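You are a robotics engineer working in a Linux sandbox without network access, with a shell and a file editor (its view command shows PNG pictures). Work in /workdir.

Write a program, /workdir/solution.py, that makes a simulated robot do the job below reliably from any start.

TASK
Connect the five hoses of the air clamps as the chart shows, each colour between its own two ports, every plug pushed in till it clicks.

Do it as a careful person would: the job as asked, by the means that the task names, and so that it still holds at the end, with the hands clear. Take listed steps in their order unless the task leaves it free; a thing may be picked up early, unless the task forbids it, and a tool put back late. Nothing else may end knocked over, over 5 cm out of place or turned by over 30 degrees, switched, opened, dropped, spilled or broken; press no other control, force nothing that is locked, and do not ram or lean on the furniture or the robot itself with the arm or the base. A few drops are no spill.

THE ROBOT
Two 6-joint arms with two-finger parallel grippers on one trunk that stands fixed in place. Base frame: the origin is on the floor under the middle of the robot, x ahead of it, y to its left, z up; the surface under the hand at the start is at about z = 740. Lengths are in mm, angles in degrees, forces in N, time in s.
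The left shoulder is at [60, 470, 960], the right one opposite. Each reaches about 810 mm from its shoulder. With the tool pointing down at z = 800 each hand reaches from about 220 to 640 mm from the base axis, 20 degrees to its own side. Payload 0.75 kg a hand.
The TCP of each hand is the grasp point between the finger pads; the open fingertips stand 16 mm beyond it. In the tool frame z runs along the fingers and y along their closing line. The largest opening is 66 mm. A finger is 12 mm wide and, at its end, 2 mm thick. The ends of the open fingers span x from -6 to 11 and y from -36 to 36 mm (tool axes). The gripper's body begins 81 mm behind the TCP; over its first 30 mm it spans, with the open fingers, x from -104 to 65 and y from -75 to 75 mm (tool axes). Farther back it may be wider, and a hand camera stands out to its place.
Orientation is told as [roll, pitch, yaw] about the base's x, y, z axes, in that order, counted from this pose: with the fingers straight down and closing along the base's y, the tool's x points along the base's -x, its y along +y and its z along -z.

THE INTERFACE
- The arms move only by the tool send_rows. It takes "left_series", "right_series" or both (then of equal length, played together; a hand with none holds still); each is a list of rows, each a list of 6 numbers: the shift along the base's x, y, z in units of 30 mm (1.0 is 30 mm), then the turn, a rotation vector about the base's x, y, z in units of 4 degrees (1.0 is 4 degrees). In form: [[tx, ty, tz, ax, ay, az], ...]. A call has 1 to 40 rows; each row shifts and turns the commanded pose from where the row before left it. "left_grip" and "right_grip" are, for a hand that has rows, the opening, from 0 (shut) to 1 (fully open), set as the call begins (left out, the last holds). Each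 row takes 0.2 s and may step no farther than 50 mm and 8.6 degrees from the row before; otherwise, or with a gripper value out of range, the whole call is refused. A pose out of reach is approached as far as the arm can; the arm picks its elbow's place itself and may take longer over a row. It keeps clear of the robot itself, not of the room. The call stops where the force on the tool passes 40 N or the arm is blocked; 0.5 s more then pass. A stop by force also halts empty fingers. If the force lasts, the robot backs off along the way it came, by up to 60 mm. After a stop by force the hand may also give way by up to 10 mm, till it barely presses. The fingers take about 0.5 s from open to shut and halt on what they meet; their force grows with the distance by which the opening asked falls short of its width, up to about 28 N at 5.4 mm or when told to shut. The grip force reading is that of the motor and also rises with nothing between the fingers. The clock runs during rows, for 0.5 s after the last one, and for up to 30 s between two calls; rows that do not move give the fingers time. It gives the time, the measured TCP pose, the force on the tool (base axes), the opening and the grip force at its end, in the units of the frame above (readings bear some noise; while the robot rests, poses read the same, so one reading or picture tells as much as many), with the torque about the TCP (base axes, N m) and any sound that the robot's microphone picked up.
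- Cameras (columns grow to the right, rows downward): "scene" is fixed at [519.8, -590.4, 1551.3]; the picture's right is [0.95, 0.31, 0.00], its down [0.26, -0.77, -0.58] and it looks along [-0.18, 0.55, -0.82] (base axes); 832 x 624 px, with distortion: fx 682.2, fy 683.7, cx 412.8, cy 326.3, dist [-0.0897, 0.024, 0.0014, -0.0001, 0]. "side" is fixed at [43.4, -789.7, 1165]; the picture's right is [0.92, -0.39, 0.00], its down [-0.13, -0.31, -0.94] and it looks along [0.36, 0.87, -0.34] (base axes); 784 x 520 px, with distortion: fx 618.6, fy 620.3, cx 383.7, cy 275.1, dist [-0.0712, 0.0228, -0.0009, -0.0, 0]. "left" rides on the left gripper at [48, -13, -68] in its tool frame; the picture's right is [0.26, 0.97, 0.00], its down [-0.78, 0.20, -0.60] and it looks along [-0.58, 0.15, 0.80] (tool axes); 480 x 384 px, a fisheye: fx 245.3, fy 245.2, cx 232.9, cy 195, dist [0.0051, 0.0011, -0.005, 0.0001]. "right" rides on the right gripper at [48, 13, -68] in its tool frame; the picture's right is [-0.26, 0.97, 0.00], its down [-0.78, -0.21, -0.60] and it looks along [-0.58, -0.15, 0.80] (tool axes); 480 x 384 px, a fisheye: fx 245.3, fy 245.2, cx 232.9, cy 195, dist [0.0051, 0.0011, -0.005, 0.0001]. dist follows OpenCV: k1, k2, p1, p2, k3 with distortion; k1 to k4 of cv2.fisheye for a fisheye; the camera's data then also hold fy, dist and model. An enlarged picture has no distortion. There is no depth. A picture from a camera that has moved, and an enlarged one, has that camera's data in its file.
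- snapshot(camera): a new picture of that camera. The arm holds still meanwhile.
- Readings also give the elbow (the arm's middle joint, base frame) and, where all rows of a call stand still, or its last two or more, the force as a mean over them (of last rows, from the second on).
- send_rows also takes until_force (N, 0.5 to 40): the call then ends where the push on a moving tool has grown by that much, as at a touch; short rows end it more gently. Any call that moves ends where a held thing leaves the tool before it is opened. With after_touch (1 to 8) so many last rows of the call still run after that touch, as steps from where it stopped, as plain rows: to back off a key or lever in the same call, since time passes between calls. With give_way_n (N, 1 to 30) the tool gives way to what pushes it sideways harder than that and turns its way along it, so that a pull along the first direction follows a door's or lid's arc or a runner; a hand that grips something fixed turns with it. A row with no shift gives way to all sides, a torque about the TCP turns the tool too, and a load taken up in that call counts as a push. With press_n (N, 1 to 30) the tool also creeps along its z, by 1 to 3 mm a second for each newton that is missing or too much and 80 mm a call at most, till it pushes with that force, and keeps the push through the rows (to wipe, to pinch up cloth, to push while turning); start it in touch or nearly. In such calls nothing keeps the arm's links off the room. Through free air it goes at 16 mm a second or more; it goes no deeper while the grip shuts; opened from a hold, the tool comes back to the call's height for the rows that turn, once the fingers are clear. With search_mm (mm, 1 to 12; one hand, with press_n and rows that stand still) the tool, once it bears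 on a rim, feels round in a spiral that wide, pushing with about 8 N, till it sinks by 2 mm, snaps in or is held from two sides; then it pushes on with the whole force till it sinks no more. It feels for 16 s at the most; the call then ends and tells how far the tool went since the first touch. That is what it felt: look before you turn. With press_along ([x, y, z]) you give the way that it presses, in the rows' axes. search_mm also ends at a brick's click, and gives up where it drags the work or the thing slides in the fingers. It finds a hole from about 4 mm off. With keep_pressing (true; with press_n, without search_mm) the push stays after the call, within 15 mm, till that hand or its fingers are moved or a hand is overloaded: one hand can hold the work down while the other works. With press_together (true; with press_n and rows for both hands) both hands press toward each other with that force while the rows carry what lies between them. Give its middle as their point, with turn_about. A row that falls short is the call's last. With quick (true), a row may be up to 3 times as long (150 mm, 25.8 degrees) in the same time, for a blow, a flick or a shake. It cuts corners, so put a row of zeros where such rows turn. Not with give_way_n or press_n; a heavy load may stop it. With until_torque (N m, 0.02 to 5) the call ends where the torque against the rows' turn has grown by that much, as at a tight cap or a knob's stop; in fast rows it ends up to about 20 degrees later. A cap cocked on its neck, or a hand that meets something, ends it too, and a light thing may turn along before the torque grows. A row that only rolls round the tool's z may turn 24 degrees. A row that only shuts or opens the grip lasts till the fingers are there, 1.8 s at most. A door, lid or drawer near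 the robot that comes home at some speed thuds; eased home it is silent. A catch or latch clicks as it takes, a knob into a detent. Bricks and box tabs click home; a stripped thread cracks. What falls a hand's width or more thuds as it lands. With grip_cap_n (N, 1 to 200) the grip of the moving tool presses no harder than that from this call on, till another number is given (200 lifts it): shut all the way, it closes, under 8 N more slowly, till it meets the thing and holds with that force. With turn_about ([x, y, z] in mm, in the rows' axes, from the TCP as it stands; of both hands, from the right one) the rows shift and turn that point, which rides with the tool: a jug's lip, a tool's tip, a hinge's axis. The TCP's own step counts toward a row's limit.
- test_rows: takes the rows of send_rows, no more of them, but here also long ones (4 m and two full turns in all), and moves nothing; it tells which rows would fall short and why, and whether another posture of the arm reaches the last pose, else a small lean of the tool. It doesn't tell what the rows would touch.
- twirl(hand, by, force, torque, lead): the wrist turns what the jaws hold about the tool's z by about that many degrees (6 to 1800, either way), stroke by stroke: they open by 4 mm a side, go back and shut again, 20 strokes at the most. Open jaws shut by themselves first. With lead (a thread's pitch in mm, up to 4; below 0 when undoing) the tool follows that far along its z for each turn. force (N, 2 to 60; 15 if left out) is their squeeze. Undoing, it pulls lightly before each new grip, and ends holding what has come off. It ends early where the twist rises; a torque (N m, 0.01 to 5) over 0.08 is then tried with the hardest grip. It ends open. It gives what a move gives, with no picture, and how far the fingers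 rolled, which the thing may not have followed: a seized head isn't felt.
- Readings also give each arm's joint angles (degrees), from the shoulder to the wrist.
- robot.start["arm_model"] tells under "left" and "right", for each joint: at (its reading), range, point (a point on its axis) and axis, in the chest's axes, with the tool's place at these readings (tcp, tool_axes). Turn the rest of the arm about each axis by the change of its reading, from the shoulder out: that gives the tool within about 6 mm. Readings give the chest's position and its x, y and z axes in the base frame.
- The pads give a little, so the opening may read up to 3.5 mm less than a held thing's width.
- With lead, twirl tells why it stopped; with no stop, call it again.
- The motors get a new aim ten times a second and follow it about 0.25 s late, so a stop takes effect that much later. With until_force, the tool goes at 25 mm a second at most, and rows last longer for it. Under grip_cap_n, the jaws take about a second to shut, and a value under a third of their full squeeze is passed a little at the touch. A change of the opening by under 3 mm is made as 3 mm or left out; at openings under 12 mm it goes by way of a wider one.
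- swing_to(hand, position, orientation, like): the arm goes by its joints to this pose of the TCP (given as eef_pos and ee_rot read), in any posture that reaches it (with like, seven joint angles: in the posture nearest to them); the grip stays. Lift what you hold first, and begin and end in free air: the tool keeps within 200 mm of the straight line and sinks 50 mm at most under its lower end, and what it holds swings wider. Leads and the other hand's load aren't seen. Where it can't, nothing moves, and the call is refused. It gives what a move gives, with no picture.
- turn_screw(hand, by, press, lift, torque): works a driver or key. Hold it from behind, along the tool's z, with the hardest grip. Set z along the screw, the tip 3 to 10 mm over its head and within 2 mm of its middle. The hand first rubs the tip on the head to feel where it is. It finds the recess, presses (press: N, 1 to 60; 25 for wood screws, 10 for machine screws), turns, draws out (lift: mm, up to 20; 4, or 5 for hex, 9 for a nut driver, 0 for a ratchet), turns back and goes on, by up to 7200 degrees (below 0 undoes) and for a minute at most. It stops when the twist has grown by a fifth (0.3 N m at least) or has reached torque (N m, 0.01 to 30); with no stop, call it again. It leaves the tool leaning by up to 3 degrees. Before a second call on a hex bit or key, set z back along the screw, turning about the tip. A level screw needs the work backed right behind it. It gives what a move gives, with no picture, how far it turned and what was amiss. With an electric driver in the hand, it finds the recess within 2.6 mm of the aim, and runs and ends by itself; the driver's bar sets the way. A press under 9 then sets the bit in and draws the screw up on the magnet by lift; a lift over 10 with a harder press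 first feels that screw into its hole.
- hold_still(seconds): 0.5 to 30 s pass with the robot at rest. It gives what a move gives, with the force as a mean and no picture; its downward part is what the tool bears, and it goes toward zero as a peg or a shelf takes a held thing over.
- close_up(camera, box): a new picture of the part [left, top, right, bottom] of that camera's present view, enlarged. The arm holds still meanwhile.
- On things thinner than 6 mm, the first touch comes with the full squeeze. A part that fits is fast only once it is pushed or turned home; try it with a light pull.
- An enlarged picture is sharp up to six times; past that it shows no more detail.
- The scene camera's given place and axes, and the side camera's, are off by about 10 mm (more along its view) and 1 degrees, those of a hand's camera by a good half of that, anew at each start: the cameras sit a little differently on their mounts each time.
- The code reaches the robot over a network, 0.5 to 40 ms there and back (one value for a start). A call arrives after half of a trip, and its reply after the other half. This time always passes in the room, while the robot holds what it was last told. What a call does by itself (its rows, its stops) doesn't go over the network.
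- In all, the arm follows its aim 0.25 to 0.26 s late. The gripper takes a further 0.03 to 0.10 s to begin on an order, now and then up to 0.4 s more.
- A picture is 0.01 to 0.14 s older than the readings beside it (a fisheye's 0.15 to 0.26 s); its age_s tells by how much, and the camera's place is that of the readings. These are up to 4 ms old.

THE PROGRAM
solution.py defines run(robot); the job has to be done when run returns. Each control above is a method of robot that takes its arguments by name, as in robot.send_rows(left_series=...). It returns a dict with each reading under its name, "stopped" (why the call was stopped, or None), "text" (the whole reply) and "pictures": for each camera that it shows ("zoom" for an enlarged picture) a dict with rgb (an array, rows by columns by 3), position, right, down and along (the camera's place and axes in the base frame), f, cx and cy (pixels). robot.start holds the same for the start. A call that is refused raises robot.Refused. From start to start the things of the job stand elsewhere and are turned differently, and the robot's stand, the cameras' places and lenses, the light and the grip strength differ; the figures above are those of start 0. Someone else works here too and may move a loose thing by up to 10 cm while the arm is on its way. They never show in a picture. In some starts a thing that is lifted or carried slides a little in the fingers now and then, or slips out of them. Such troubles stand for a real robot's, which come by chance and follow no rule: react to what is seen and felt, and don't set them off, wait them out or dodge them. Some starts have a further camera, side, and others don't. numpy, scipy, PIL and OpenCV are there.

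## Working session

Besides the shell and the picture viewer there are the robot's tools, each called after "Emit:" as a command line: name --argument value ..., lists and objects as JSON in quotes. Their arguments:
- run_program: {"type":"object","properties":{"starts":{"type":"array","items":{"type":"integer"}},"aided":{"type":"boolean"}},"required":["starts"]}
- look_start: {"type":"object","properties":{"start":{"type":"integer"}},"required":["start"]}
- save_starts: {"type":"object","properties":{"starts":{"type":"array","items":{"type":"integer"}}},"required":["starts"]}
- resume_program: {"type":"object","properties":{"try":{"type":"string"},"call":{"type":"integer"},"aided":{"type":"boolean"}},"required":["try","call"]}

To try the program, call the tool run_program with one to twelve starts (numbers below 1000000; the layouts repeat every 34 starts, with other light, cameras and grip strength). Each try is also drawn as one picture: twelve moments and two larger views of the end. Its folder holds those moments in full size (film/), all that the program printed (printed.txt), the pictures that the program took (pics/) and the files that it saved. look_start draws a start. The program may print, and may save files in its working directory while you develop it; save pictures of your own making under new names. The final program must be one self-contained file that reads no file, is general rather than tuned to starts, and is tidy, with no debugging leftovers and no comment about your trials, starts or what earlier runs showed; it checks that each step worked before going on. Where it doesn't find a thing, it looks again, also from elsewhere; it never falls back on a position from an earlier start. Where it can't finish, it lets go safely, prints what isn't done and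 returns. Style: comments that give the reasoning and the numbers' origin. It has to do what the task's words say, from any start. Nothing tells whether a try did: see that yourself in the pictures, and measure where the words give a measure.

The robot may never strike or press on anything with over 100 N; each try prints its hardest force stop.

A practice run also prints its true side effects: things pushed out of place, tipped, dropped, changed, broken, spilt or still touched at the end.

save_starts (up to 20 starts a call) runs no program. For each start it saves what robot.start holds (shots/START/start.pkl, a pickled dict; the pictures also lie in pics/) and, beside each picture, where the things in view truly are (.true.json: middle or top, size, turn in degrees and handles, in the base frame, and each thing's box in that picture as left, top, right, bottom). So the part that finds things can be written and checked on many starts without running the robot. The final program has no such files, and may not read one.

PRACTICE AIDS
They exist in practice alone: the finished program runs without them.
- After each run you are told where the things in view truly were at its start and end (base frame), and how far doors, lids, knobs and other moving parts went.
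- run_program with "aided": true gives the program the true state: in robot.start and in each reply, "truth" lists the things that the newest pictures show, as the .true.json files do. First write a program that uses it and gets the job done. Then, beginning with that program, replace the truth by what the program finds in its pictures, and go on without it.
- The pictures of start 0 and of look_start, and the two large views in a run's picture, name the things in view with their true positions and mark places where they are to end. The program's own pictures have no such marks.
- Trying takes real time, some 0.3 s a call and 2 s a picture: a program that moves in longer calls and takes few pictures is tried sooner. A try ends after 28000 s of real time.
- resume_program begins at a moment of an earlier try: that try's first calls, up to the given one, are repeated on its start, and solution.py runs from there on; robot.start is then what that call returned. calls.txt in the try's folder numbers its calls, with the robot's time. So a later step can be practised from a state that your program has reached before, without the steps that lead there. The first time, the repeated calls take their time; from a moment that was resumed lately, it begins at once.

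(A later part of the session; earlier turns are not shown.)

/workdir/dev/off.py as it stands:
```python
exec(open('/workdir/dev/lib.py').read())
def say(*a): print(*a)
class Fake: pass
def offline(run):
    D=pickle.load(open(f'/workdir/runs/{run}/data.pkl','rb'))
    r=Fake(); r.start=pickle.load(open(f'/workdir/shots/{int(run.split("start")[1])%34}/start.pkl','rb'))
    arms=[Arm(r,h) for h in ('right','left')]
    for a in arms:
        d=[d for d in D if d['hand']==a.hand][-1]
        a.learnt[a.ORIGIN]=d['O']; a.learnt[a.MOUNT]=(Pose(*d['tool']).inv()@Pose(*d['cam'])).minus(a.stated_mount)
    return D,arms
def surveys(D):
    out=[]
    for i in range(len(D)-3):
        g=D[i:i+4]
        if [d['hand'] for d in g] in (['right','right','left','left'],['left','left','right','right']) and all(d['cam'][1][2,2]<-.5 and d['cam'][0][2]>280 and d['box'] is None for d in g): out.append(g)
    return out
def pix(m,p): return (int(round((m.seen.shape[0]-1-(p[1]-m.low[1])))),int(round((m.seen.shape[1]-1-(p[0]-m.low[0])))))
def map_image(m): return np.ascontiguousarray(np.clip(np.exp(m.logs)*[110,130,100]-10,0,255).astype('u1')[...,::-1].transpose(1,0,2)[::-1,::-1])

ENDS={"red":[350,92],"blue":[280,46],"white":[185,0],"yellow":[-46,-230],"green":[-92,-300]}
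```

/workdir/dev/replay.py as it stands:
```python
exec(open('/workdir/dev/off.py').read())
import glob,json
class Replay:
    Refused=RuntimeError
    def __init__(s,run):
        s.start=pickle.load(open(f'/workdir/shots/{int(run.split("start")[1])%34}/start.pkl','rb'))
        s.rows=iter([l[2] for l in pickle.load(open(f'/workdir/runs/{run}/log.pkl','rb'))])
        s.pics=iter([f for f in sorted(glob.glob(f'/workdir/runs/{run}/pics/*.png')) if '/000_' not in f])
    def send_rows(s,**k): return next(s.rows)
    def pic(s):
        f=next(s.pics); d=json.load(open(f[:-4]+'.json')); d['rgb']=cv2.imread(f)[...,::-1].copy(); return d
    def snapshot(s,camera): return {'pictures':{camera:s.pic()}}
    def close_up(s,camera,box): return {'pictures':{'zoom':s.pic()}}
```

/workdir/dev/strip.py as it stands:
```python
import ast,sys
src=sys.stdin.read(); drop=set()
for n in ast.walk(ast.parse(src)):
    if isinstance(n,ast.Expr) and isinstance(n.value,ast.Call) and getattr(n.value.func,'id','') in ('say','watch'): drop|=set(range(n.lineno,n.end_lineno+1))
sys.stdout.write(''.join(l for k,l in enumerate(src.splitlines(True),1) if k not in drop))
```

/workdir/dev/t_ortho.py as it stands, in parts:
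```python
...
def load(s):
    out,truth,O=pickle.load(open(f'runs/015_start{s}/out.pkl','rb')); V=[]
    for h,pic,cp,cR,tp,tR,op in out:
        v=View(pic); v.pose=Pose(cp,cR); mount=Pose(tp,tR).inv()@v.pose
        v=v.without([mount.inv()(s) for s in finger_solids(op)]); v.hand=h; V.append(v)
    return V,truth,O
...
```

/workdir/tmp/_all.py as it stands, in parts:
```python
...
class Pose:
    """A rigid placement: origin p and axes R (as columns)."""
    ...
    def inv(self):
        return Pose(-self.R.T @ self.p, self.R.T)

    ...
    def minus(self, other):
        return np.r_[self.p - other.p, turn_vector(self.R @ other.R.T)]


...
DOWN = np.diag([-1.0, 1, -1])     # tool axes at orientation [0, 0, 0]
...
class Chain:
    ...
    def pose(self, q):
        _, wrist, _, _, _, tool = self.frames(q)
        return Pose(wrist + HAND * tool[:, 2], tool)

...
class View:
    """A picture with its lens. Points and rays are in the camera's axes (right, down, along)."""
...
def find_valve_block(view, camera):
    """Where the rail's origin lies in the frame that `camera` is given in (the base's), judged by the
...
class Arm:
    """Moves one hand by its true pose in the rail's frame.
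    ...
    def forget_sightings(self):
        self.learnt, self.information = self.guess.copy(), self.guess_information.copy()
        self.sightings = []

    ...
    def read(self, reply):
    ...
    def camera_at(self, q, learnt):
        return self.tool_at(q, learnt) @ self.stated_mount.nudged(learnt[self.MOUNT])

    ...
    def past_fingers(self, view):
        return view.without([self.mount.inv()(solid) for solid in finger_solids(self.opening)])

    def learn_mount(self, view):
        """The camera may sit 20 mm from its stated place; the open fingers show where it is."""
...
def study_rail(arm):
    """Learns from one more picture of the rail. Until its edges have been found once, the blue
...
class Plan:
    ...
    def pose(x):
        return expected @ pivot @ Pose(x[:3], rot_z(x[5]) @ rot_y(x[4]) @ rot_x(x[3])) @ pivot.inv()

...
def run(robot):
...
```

View /workdir/tmp/a.png

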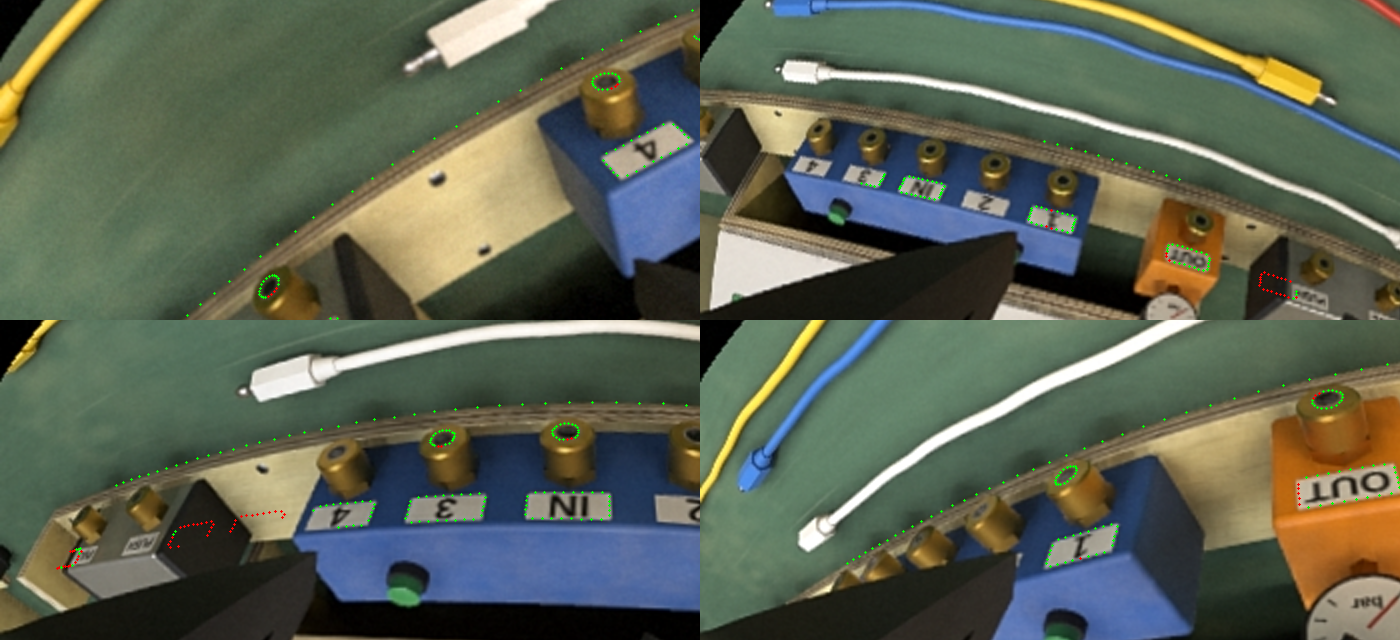

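```bash
cd /workdir && cat > dev/mk_far.py <<'E'
exec(open('/workdir/dev/replay.py').read())
from multiprocessing import Pool
def one(run):
    r=Replay(run); out=[]
    F=[f for f in sorted(glob.glob(f'/workdir/runs/{run}/pics/*.png')) if '/000_' not in f]
    def pic(f):
        d=json.load(open(f[:-4]+'.json')); d['rgb']=cv2.imread(f)[...,::-1].copy(); return d
    t=json.load(open(glob.glob(f'/workdir/shots/{int(run.split("start")[1])%34}/**/*scene*.true.json',recursive=True)[0])); t=t if isinstance(t,list) else t['things']
    c=[x for x in t if x['name']=='hose chart'][0]['centre']; O=np.array([round((c[0]-643)/50)*50+453,round((c[1]+35)/50)*50-35,780.])
    Z=[k for k,f in enumerate(F) if 'zoom' in f][:2]
    for hand,k in zip(('right','left'),Z):
        if hand not in F[k+1]: continue
        for j in (1,2):
            d=pic(F[k+j]); z=View(pic(F[k])); arm=Arm(r,hand); arm.opening=66.1
            own=View(pic(f'/workdir/runs/{run}/pics/000_{hand}.png')).stated
            L=pickle.load(open(f'/workdir/runs/{run}/log.pkl','rb'))
            # stated mount from the reply nearest to this picture
            def tool(rep): return Pose(rep[hand+'_eef_pos'],Rotation.from_euler('xyz',rep[hand+'_ee_rot'],degrees=True).as_matrix()@DOWN)
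            v=View(d); rep=min((l[2] for l in L[:40]),key=lambda rep:np.linalg.norm((tool(rep)@arm.stated_mount).minus(v.stated)))
            arm.read(rep); arm.stated_mount=arm.chain.pose(arm.q).inv()@v.stated; arm.opening=66.1
            if not arm.learn_mount(z): continue
            out.append(dict(run=run,hand=hand,j=j,pic=d,q=arm.q,O=O,guess=arm.guess,gi=arm.guess_information,sm=(arm.stated_mount.p,arm.stated_mount.R)))
    return out
cv2.setNumThreads(1)
runs=[r[5:] for r in sorted(glob.glob('runs/019_start*')+glob.glob('runs/02[2345]_start*'))]
runs=list({r.split('start')[1]:r for r in runs}.values())
with Pool(6) as p: R=sum(p.map(one,runs),[])
print(len(R)); pickle.dump(R,open('tmp/far.pkl','wb'))
E
cat > dev/t_far.py <<'E'
exec(open('/workdir/dev/replay.py').read())
from multiprocessing import Pool
R=pickle.load(open('tmp/far.pkl','rb')); r=Replay('024_start31')
_fe=fit_edges; LAST=[0]
def fit_edges(view,ef,pf,*a):
    fit=_fe(view,ef,pf,*a); e=ef(fit.x); LAST[0]=fit.met[e.tag=='label'].mean(); return fit
def one(d):
    arm=Arm(r,d['hand']); arm.q=d['q']; arm.opening=66.1; arm.guess=d['guess'].copy(); arm.guess_information=d['gi']; arm.stated_mount=Pose(*d['sm']); arm.forget_sightings()
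    v=View(d['pic']); v.q=arm.q; v.pose=arm.camera_at(arm.q,arm.learnt); arm.look=lambda box=None:v; LAST[0]=0
    o=find_valve_block(arm.past_fingers(v),v.pose)
    if o is None: return [np.nan]*3+[0,0,np.nan]
    rough=v.pose.p-o; study_rail(arm); cam=arm.camera_at(arm.q,arm.learnt)
    return [*(o-d['O']),len(arm.sightings),LAST[0],np.linalg.norm((arm.learnt[arm.ORIGIN]-d['O'])[:2])]
cv2.setNumThreads(1)
with Pool(6) as p: A=np.array(p.map(one,R))
for j in (1,2):
    m=np.array([d['j']==j for d in R]); a=A[m]; ok=a[:,3]>0
    print(j,len(a),'none',np.isnan(a[:,0]).sum(),'rough |err| 50/90/100',np.nanpercentile(np.abs(a[:,:3]),[50,90,100],axis=0).round().tolist(),'sighted',ok.sum(),'label met',np.sort(a[ok,4])[:6].round(2),'origin err',np.sort(a[ok,5])[-4:].round())
print([(d['run'][9:],d['hand'][0],d['j'],a[:3].round().tolist()) for d,a in zip(R,A) if not a[3] or a[5]>45][:12])
E
export OMP_NUM_THREADS=1 OPENBLAS_NUM_THREADS=1; python dev/mk_far.py 2>&1 | tail -3 && python dev/t_far.py 2>&1 | tail -5
```

```text
    raise self._value
IndexError: list index out of range
Traceback (most recent call last):
  File "/workdir/dev/t_far.py", line 3, in <module>
    R=pickle.load(open('tmp/far.pkl','rb')); r=Replay('024_start31')
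                  ~~~~^^^^^^^^^^^^^^^^^^^^
FileNotFoundError: [Errno 2] No such file or directory: 'tmp/far.pkl'
```

```bash
cd /workdir && python - <<'E'
s=open('dev/mk_far.py').read()
a=s.index("    t=json.load(open(glob"); b=s.index("; O=np.array")
s=s[:a]+'''    T=[json.load(open(f)) for f in glob.glob(f'/workdir/shots/{int(run.split("start")[1])%34}/**/*.true.json',recursive=True)]
    c=[x for t in T for x in (t if isinstance(t,list) else t['things']) if x['name']=='hose chart'][0]['centre']'''+s[b:]
open('dev/mk_far.py','w').write(s)
E
export OMP_NUM_THREADS=1 OPENBLAS_NUM_THREADS=1; python dev/mk_far.py 2>&1 | grep -v "^ *\^\|multiprocessing" | head -12 && python dev/t_far.py 2>&1 | tail -5
```

```text
"""
Traceback (most recent call last):
  File "/workdir/dev/mk_far.py", line 9, in one
    c=[x for t in T for x in (t if isinstance(t,list) else t['things']) if x['name']=='hose chart'][0]['centre']; O=np.array([round((c[0]-643)/50)*50+453,round((c[1]+35)/50)*50-35,780.])
      ~~~~~~~~~~~~~~~~~~~~~~~~~~~~~~~~~~~~~~~~~~~~~~~~~~~~~~~~~~~~~~~~~~~~~~~~~~~~~~~~~~~~~~~~~~~~~^^^
IndexError: list index out of range
"""

The above exception was the direct cause of the following exception:
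Traceback (most recent call last):
  File "/workdir/dev/t_far.py", line 3, in <module>
    R=pickle.load(open('tmp/far.pkl','rb')); r=Replay('024_start31')
                  ~~~~^^^^^^^^^^^^^^^^^^^^
FileNotFoundError: [Errno 2] No such file or directory: 'tmp/far.pkl'
```

```bash
cd /workdir && ls && wc -l src/*.py && cat mk.sh && ls dev && ls runs | tail -15
```

```text
dev
mk.sh
montage.py
pics
runs
shots
solution.py
src
start0
tmp
  131 src/a_geom.py
  167 src/b_vision.py
  100 src/c_shapes.py
  247 src/d_arm.py
   73 src/e_calibrate.py
   62 src/f_plug.py
   42 src/g_room.py
  172 src/h_table.py
  193 src/i_handle.py
  183 src/j_hands.py
  214 src/k_job.py
 1584 total
#!/bin/bash
# dev build: mk.sh dev/xN.py ; final build (logging stripped): mk.sh
cd /workdir
if [ -n "$1" ]; then cat src/*.py dev/proxy.py "$@" > solution.py; else cat src/*.py | python dev/strip.py > solution.py; fi
python -c "import ast;ast.parse(open('solution.py').read())"
a1.py
base.py
cal1.py
data.py
e1.py
e2.py
e3.py
e4.py
fing1.py
fing2.py
geo1.py
geo2.py
lib.py
maps.py
mk_far.py
montage.py
off.py
proxy.py
replay.py
sfm.py
strip.py
sum.py
t_31.py
t_back.py
t_blk.py
t_block.py
t_blocked.py
t_body.py
t_cal2.py
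t_cal3.py
t_cams.py
t_ch.py
t_ch2.py
t_ch3.py
t_chart2.py
t_chart3.py
t_col.py
t_d5.py
t_drag.py
t_far.py
t_fing.py
t_gap.py
t_held.py
t_k.py
t_k2.py
t_lag.py
t_map.py
t_nofit.py
t_ortho.py
t_plug.py
t_rail.py
t_rail2.py
t_sight.py
t_stand.py
t_stats.py
t_stiff.py
tr.py
x1.py
x10.py
x11.py
x12.py
x2.py
x3.py
x4.py
x5.py
x6.py
x7.py
x8.py
x9.py
023_start28
023_start29
023_start30
024_start18
024_start20
024_start23
024_start31
024_start32
024_start33
025_start1017
025_start116
025_start2034
025_start3053
025_start31
025_start65
```

```bash
cd /workdir && cat src/a_geom.py src/b_vision.py src/c_shapes.py
```

```text
import copy
import itertools

import cv2
import numpy as np
from scipy.spatial.transform import Rotation

# ---------------------------------------------------------------- geometry

def unit(v):
    return v / np.linalg.norm(v, axis=-1, keepdims=True)


def turn(vector):
    """Rotation matrix of a rotation vector in degrees."""
    return cv2.Rodrigues(np.radians(np.asarray(vector, float)))[0]


def turn_vector(matrix):
    return Rotation.from_matrix(matrix).as_rotvec(degrees=True)


def rot_x(a):
    c, s = np.cos(np.radians(a)), np.sin(np.radians(a))
    return np.array([[1, 0, 0], [0, c, -s], [0, s, c]])


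def rot_y(a):
    c, s = np.cos(np.radians(a)), np.sin(np.radians(a))
    return np.array([[c, 0, s], [0, 1, 0], [-s, 0, c]])


def rot_z(a):
    c, s = np.cos(np.radians(a)), np.sin(np.radians(a))
    return np.array([[c, -s, 0], [s, c, 0], [0, 0, 1]])


def wrap(angle):
    return (angle + 180) % 360 - 180


def nearest_rotation(matrix):
    u, _, v = np.linalg.svd(matrix)
    return u @ v


class Pose:
    """A rigid placement: origin p and axes R (as columns)."""

    def __init__(self, p=(0, 0, 0), R=np.eye(3)):
        self.p, self.R = np.array(p, float), np.array(R, float)

    def __matmul__(self, other):
        return Pose(self.p + self.R @ other.p, self.R @ other.R)

    def __call__(self, points):
        return np.asarray(points, float) @ self.R.T + self.p

    def inv(self):
        return Pose(-self.R.T @ self.p, self.R.T)

    def shifted(self, by):
        return Pose(self.p + by, self.R)

    def nudged(self, by):
        """Shifted by by[:3] and turned by by[3:] about its own origin, in the outer axes."""
        return Pose(self.p + by[:3], turn(by[3:]) @ self.R)

    def minus(self, other):
        return np.r_[self.p - other.p, turn_vector(self.R @ other.R.T)]


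def jacobian(function, x, step=1e-2):
    y = function(x)
    return y, np.stack([(function(x + d) - y) / step for d in np.eye(len(x)) * step], -1)


# -------------------------------------------------------------- kinematics

DOWN = np.diag([-1.0, 1, -1])     # tool axes at orientation [0, 0, 0]
SIDE = {"left": 1, "right": -1}
# Link lengths, and the upper arm's built-in bend, as the points of arm_model give them.
UPPER_ARM, FOREARM, HAND, BEND = 305.94, 300.0, 199.7, 11.31


class Chain:
    """One arm: waist, shoulder, elbow, and a wrist whose three axes meet. Angles as read."""

    def __init__(self, hand, start):
        model = start["arm_model"][hand]
        self.sign = -SIDE[hand]
        self.shoulder = np.add(model["point"][1], start["chest position"])
        self.limits = np.delete(np.array(model["range"]), 2, 0)

    def frames(self, q):
        """Elbow, wrist and the axes of the waist, forearm, rolled forearm and tool."""
        waist = rot_z(self.sign * q[0])
        forearm = waist @ rot_y(q[1] + q[2])
        rolled = forearm @ rot_z(self.sign * q[3])
        elbow = self.shoulder + UPPER_ARM * waist @ rot_y(q[1] + BEND)[:, 2]
        wrist = elbow + FOREARM * forearm[:, 2]
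        return elbow, wrist, waist, forearm, rolled, rolled @ rot_y(q[4]) @ rot_z(self.sign * q[5])

    def pose(self, q):
        _, wrist, _, _, _, tool = self.frames(q)
        return Pose(wrist + HAND * tool[:, 2], tool)

    def stretch(self, pose):
        return np.linalg.norm(pose.p - HAND * pose.R[:, 2] - self.shoulder)

    def joints(self, pose):
        """Elbow-up angles for a pose; one that is too far gives the outstretched arm."""
        w = pose.p - HAND * pose.R[:, 2] - self.shoulder
        d = np.clip(np.linalg.norm(w), 50, UPPER_ARM + FOREARM - 1e-3)
        azimuth = np.degrees(np.arctan2(w[1], w[0]))
        slope = np.degrees(np.arctan2(np.hypot(w[0], w[1]), w[2]))
        upper = slope - np.degrees(np.arccos((UPPER_ARM**2 + d * d - FOREARM**2) / (2 * UPPER_ARM * d)))
        fore = slope + np.degrees(np.arccos((FOREARM**2 + d * d - UPPER_ARM**2) / (2 * FOREARM * d)))
        m = (rot_z(azimuth) @ rot_y(fore)).T @ pose.R
        roll, bend, spin = np.degrees([np.arctan2(m[1, 2], m[0, 2]), np.arccos(np.clip(m[2, 2], -1, 1)),
                                       np.arctan2(m[2, 1], -m[2, 0])])
        return np.array([self.sign * azimuth, upper - BEND, fore - upper + BEND,
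                         self.sign * roll, bend, self.sign * spin])

    def leverage(self, q):
        """How the weight's torque on each joint varies with the posture (about 1 at its largest)."""
        _, _, waist, forearm, rolled, tool = self.frames(q)
        hand = np.cross(tool[:, 2], [0, 0, -1])
        fore = np.sin(np.radians(q[1] + q[2])) + 0.3 * hand @ waist[:, 1]
        return np.array([0, 0.5 * np.sin(np.radians(q[1] + BEND)) + 0.3 * fore, fore,
                         self.sign * hand @ forearm[:, 2], hand @ rolled[:, 1], 0])


# ------------------------------------------------- pictures and edge models

class View:
    """A picture with its lens. Points and rays are in the camera's axes (right, down, along)."""

    def __init__(self, picture):
        self.rgb = picture["rgb"]
        self.f = np.array([picture["f"], picture.get("fy", picture["f"])])
        self.centre = np.array([picture["cx"], picture["cy"]])
        self.fisheye = np.array(picture["dist"]) if picture.get("model") == "fisheye" else None
        self.stated = Pose(picture["position"], nearest_rotation(
            np.stack([picture["right"], picture["down"], picture["along"]], 1)))
        self.size = np.array(self.rgb.shape[1::-1])
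        # The 10 keeps the grain of dark parts from counting as contrast.
        self.smooth = cv2.GaussianBlur(self.rgb.astype(np.float32), (0, 0), 0.7) + 10
        self.open = np.zeros(self.rgb.shape[:2], np.uint8)
        self.open[2:-3, 2:-3] = 1
        if self.fisheye is not None:      # the lens's circle ends at about 62 degrees
            rows, columns = np.indices(self.open.shape)
            self.open &= np.hypot(columns - self.centre[0], rows - self.centre[1]) < 1.04 * self.f[0]

    def project(self, points):
        xy, z = points[..., :2], points[..., 2:]
        if self.fisheye is None:
            return xy / np.maximum(z, 1e-3) * self.f + self.centre
        r = np.linalg.norm(xy, axis=-1, keepdims=True) + 1e-9
        a = np.minimum(np.arctan2(r, z), 1.5)
        k = self.fisheye
        a2 = a * a
        return xy / r * a * (1 + a2 * (k[0] + a2 * (k[1] + a2 * (k[2] + a2 * k[3])))) * self.f + self.centre

    def rays(self, pixels):
        xy = (np.asarray(pixels, float) - self.centre) / self.f
        if self.fisheye is None:
            return unit(np.concatenate([xy, np.ones_like(xy[..., :1])], -1))
        r = np.linalg.norm(xy, axis=-1, keepdims=True) + 1e-9
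        a, k = r, self.fisheye
        for _ in range(5):
            a2 = a * a
            a = r / (1 + a2 * (k[0] + a2 * (k[1] + a2 * (k[2] + a2 * k[3]))))
        return np.concatenate([xy / r * np.sin(a), np.cos(a)], -1)

    def shows(self, pixels):
        at = np.clip(pixels + 0.5, 0, self.size - 1).astype(int)
        return self.open[at[..., 1], at[..., 0]] > 0

    def sees(self, points):
        return self.shows(self.project(points)) & (points[..., 2] > 0)

    def without(self, solids, rim=3):
        """The same view with convex solids (each given by points on it) blanked out, and `rim` px around them."""
        other = copy.copy(self)
        other.open = self.open.copy()
        for points in solids:
            hull = cv2.convexHull(np.clip(self.project(points[points[:, 2] > 2]), -4000, 4000).astype(np.int32))
            cv2.fillConvexPoly(other.open, hull, 0)
            cv2.polylines(other.open, [hull], True, 0, 2 * rim)
        return other


def sample(image, pixels):
    """Bilinear values of an image at pixels of any shape."""
    flat = pixels.reshape(-1, 2).astype(np.float32)
    count = len(flat)
    grid = np.concatenate([flat, np.zeros((-count % 512, 2), np.float32)]).reshape(-1, 512, 2)
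    values = cv2.remap(image, grid, None, cv2.INTER_LINEAR, borderMode=cv2.BORDER_REPLICATE)
    return values.reshape((-1,) + image.shape[2:])[:count].reshape(pixels.shape[:-1] + image.shape[2:])


class Edges:
    """Points on a thing's edges. Each has a tangent, a way across the edge, and the colour mix
    (weights on log r, g, b) that rises that way; a mix of zeros stands for any change."""

    def __init__(self, points=(), tangents=(), across=(), mix=(), tag=()):
        self.points = np.reshape(points, (-1, 3)).astype(float)
        self.tangents, self.across, self.mix = (
            np.broadcast_to(np.reshape(a, (-1, 3)), self.points.shape).astype(float) for a in (tangents, across, mix))
        self.tag = np.broadcast_to(tag, len(self.points))

    @staticmethod
    def line(a, b, across, mix, count, tag=0):
        a, b = np.array(a, float), np.array(b, float)
        return Edges(a + np.outer((np.arange(count) + 0.5) / count, b - a), unit(b - a), across, mix, tag)

    @staticmethod
    def join(parts):
        return Edges(*(np.concatenate([getattr(e, name) for e in parts])
                       for name in ("points", "tangents", "across", "mix", "tag")))

    def __getitem__(self, keep):
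        return Edges(self.points[keep], self.tangents[keep], self.across[keep], self.mix[keep], self.tag[keep])

    def __len__(self):
        return len(self.points)

    def drawn(self, view, pose):
        """Pixels, and the unit normals in the picture, of the thing at this pose in the camera's frame."""
        at = view.project(pose(self.points))
        along = unit(view.project(pose(self.points + 0.2 * self.tangents)) - at + 1e-9)
        normal = np.stack([-along[:, 1], along[:, 0]], 1)
        way = ((view.project(pose(self.points + 0.2 * self.across)) - at) * normal).sum(1)
        return at, normal * np.where(way < 0, -1, 1)[:, None]


def mixed(change, mix):
    """A relative change of r, g and b (points, ..., 3) as the rise of each point's colour mix."""
    rise = np.einsum("n...c,nc->n...", change, mix)
    free = ~mix.any(1)
    rise[free] = np.linalg.norm(change[free], axis=-1) / 1.5
    return rise


def placement_scores(view, edges, pose, shifts, gap=1.0, full=0.25):
    """For each shift (camera's axes) of the thing from `pose`, the mean rise across its edges,
    each capped at `full`: 1 is a perfect match. A wider gap (px) forgives a coarser grid."""
    image = np.log(cv2.GaussianBlur(view.smooth, (0, 0), 0.6 * gap))
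    step = gap * edges.drawn(view, pose)[1][:, None]
    at = view.project(pose(edges.points)[:, None] + shifts)
    rise = mixed(sample(image, at + step) - sample(image, at - step), edges.mix)
    return (np.clip(rise / full, -0.5, 1) * view.shows(at)).mean(0)


def lattice(*axes):
    return np.stack(np.meshgrid(*axes, indexing="ij"), -1).reshape(-1, len(axes))


class Fit:
    """Result of fit_edges: the values x, their information from the picture alone, and which edges were met."""


def fit_edges(view, edges_at, pose_at, x, prior, prior_information, radii, floor=0.06):
    """Fits values x so that the edges_at(x), placed at pose_at(x), lie on the picture's edges.
    Each round seeks along the normals within a smaller radius (px)."""
    x = np.array(x, float)
    result = Fit()
    for radius in radii:
        edges = edges_at(x)
        result.x, result.edges, result.met = x, edges, np.zeros(len(edges), bool)
        result.information = np.zeros((len(x), len(x)))
        if not len(edges):
            break
        at, normal = edges.drawn(view, pose_at(x))
        steps = np.arange(-radius - 0.5, radius + 1, 0.5)
        line = at[:, None] + steps[None, :, None] * normal[:, None]
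        ahead, behind = sample(view.smooth, line + normal[:, None]), sample(view.smooth, line - normal[:, None])
        # Dividing by one level for the whole line frees the rise from the exposure without shifting its peak.
        rise = mixed((ahead - behind) * 2 / (ahead + behind).mean(1, keepdims=True), edges.mix) * view.shows(line)
        low, mid, high = rise[:, :-2], rise[:, 1:-1], rise[:, 2:]
        peaks = (mid >= low) & (mid > high) & (mid > floor)
        merit = peaks * np.minimum(mid, 6 * floor) * np.exp(-0.5 * (steps[1:-1] / (0.8 * radius)) ** 2)
        pick = (np.arange(len(edges)), merit.argmax(1))
        bend = np.minimum(low[pick] - 2 * mid[pick] + high[pick], -1e-6)
        offset = steps[1:-1][pick[1]] + 0.25 * np.clip((low[pick] - high[pick]) / bend, -1, 1)
        seen = at + offset[:, None] * normal
        trust = (merit[pick] > 0) * np.minimum(mid[pick] / (2.5 * floor), 1)
        scale = max(0.35 * radius, 0.6)
        for _ in range(3):
            miss, slope = jacobian(lambda v: ((view.project(pose_at(v)(edges.points)) - seen) * normal).sum(1), x)
            weight = trust / (1 + (miss / scale) ** 2) ** 2 / scale**2
            result.information = slope.T @ (weight[:, None] * slope)
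            x = x - np.linalg.solve(result.information + prior_information,
                                    slope.T @ (weight * miss) + prior_information @ (x - prior))
        result.x, result.miss, result.seen = x, miss, seen
        result.met = (trust > 0) & (np.abs(miss) < 1.5 * scale)
    return result


# ----------------------------------------------------- the rail and fingers
# All work is done in the rail's frame: its origin is the mouth of the IN port, x runs into the
# ports, y to the left and z up. The sizes were measured in pictures of the rail.

PORTS = {"left PULL": 350, "left PUSH": 280, "OUT": 185, "valve 1": 92, "valve 2": 46, "IN": 0,
         "valve 3": -46, "valve 4": -92, "right PUSH": -230, "right PULL": -300}
TABLE = -40.0             # the ports' axes run 40 mm over the table
TABLE_IN_BASE = 740.0     # from the robot's description
FACE = 17.9               # the blocks' front, behind the brass barrels


def rail_outline():
    """The white label over each port, the grey ring in its mouth, and the foot of the plywood."""
    parts = []
    for y in PORTS.values():
        white = (1, 0, 0) if abs(y) < 100 else (0, 0, 1)     # against the blue block, red rises most
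        half, low, high = 15.05, 13.6, 26.7
        parts += [Edges.line((FACE, y - half + 1, z), (FACE, y + half - 1, z), (0, 0, way), white, 8, "label")
                  for z, way in ((low, 1), (high, -1))]
        parts += [Edges.line((FACE, y - way * half, low + 1), (FACE, y - way * half, high - 1), (0, way, 0),
                             white, 5, "label") for way in (1, -1)]
        angle = np.radians(np.arange(9, 360, 18))
        outward = np.stack([0 * angle, np.cos(angle), np.sin(angle)], 1)
        parts.append(Edges(4.73 * outward + [0, y, 0], np.cross(outward, [1, 0, 0]), outward, (1, 0, -1), "ring"))
    parts.append(Edges.line((15.1, -330, -39.4), (15.1, 380, -39.4), (0, 0, 1), (1, -1, 0), 70, "foot"))
    return Edges.join(parts)


RAIL = rail_outline()


def find_valve_block(view, camera):
    """Where the rail's origin lies in the frame that `camera` is given in (the base's), judged by the
    blue valve block, 230 mm long, with nothing blue around it. None if there is no such block."""
    logs = np.log(view.smooth)
    blue = np.clip((logs[..., 2] - logs[..., 0]) / 0.5, 0, 1)
    along = np.linspace(-108, 108, 13)
    inside = np.r_[lattice([24, 40, 56, 68], along, [30]), lattice([FACE], along, [-18, 8])]
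    around = np.r_[lattice([24, 40, 56, 68], [-136, -122, 122, 136], [30]), lattice([85], along, [30]),
                   lattice([5], along, [TABLE])]
    origins = lattice(np.arange(300, 750, 4.0), np.arange(-350, 350, 4.0), [TABLE_IN_BASE - TABLE])
    shares = []
    for points in (inside, around):
        seen = camera.inv()(origins[:, None] + points)
        weight = view.sees(seen)
        shares.append((sample(blue, view.project(seen)) * weight).sum(1) / np.maximum(weight.sum(1), 0.7 * len(points)))
    score = shares[0] - shares[1]
    return origins[score.argmax()] if score.max() > 0.4 else None


# The chart leans behind the rail. Its frame, from two hand cameras' pictures of it: the origin is the middle
# of its lower edge, x runs up the sheet. It draws the ports in the rail's order, and 150 to 168 mm up
# only the ten lines that leave them are to be seen, at these y.
CHART = Pose([90.5, 0, 56], rot_y(-60.5))
CHART_LINES = np.array([176.5, 134.5, 80.5, 33, 3.5, -25.5, -54.5, -84.5, -136.5, -178])
# Each ink's log (r - g, b - g) less the paper's; a shadow does not change these.
INKS = {"red": (0.65, -0.05), "blue": (-0.27, 0.38), "white": (0, 0), "yellow": (0.1, -0.63), "green": (-0.39, -0.3)}


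def connections_in(view):
    """Each colour's two ports (their y), left first, as the chart in this view shows them; None if it is unclear."""
    ys = np.arange(-205, 205.1, 0.5)
    points = view.pose.inv()(CHART(lattice(np.arange(150, 168.1, 2), ys, [0]))).reshape(-1, len(ys), 3)
    r, g, b = np.log(sample(view.smooth, view.project(points))).mean(0).T
    tint = np.stack([r - g, b - g], 1)
    tint = cv2.blur(tint - np.median(tint, 0), (1, 7))
    spots = np.searchsorted(ys, CHART_LINES + np.arange(-25, 25.1, 0.5)[:, None])      # the chart may stand a little aside
    spots = spots[np.linalg.norm(tint[spots], axis=-1).sum(1).argmax()]
    misfit = np.linalg.norm(tint[spots, None] - np.array(list(INKS.values())), axis=-1)
    ends = {colour: [y for y, ink in zip(PORTS.values(), misfit.argmin(1)) if ink == k] for k, colour in enumerate(INKS)}
    return ends if view.sees(points[:, spots]).all() and all(len(ports) == 2 for ports in ends.values()) else None


# A finger in the tool's frame, measured in the hand cameras' pictures: the tip's inner edge runs from
# x = 8.4 to -1.5 at z = 16 and is 2 mm thick; its sides spread by these slopes toward the gripper.
TIP_BACK, TIP_FRONT, TIP_Z = 8.4, -1.5, 16.0


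def finger_corners(opening, side, back):
    """Corners of a finger's section `back` mm behind its tip: front and rear inside, rear and front outside."""
    front, rear = TIP_FRONT - 0.36 * back, TIP_BACK + 0.2 * back
    inner, outer = side * (opening / 2 + 0.1 * back), side * (opening / 2 + 2 + 0.44 * back)
    return np.array([(x, y, TIP_Z - back) for x, y in ((front, inner), (rear, inner), (rear, outer), (front, outer))])


def finger_solids(opening):
    return [np.concatenate([finger_corners(opening, side, back) for back in range(0, 76, 5)]) for side in (1, -1)]


def finger_outline(opening):
    """The edges of the dark fingers that stand against the background in their own camera's picture."""
    parts, brighter = [], np.ones(3) / 3
    for side in (1, -1):
        tip, near, far = (finger_corners(opening, side, back) for back in (0, 1, 30))
        parts += [Edges.line(tip[0] + [1, 0, 0], tip[1] - [1, 0, 0], (0, 0, 1), brighter, 10),
                  Edges.line(near[0], far[0], (-1, 0, 0), brighter, 14),
                  Edges.line(near[2], far[2], (1, side / 2, 0), brighter, 14)]
    return Edges.join(parts)
```

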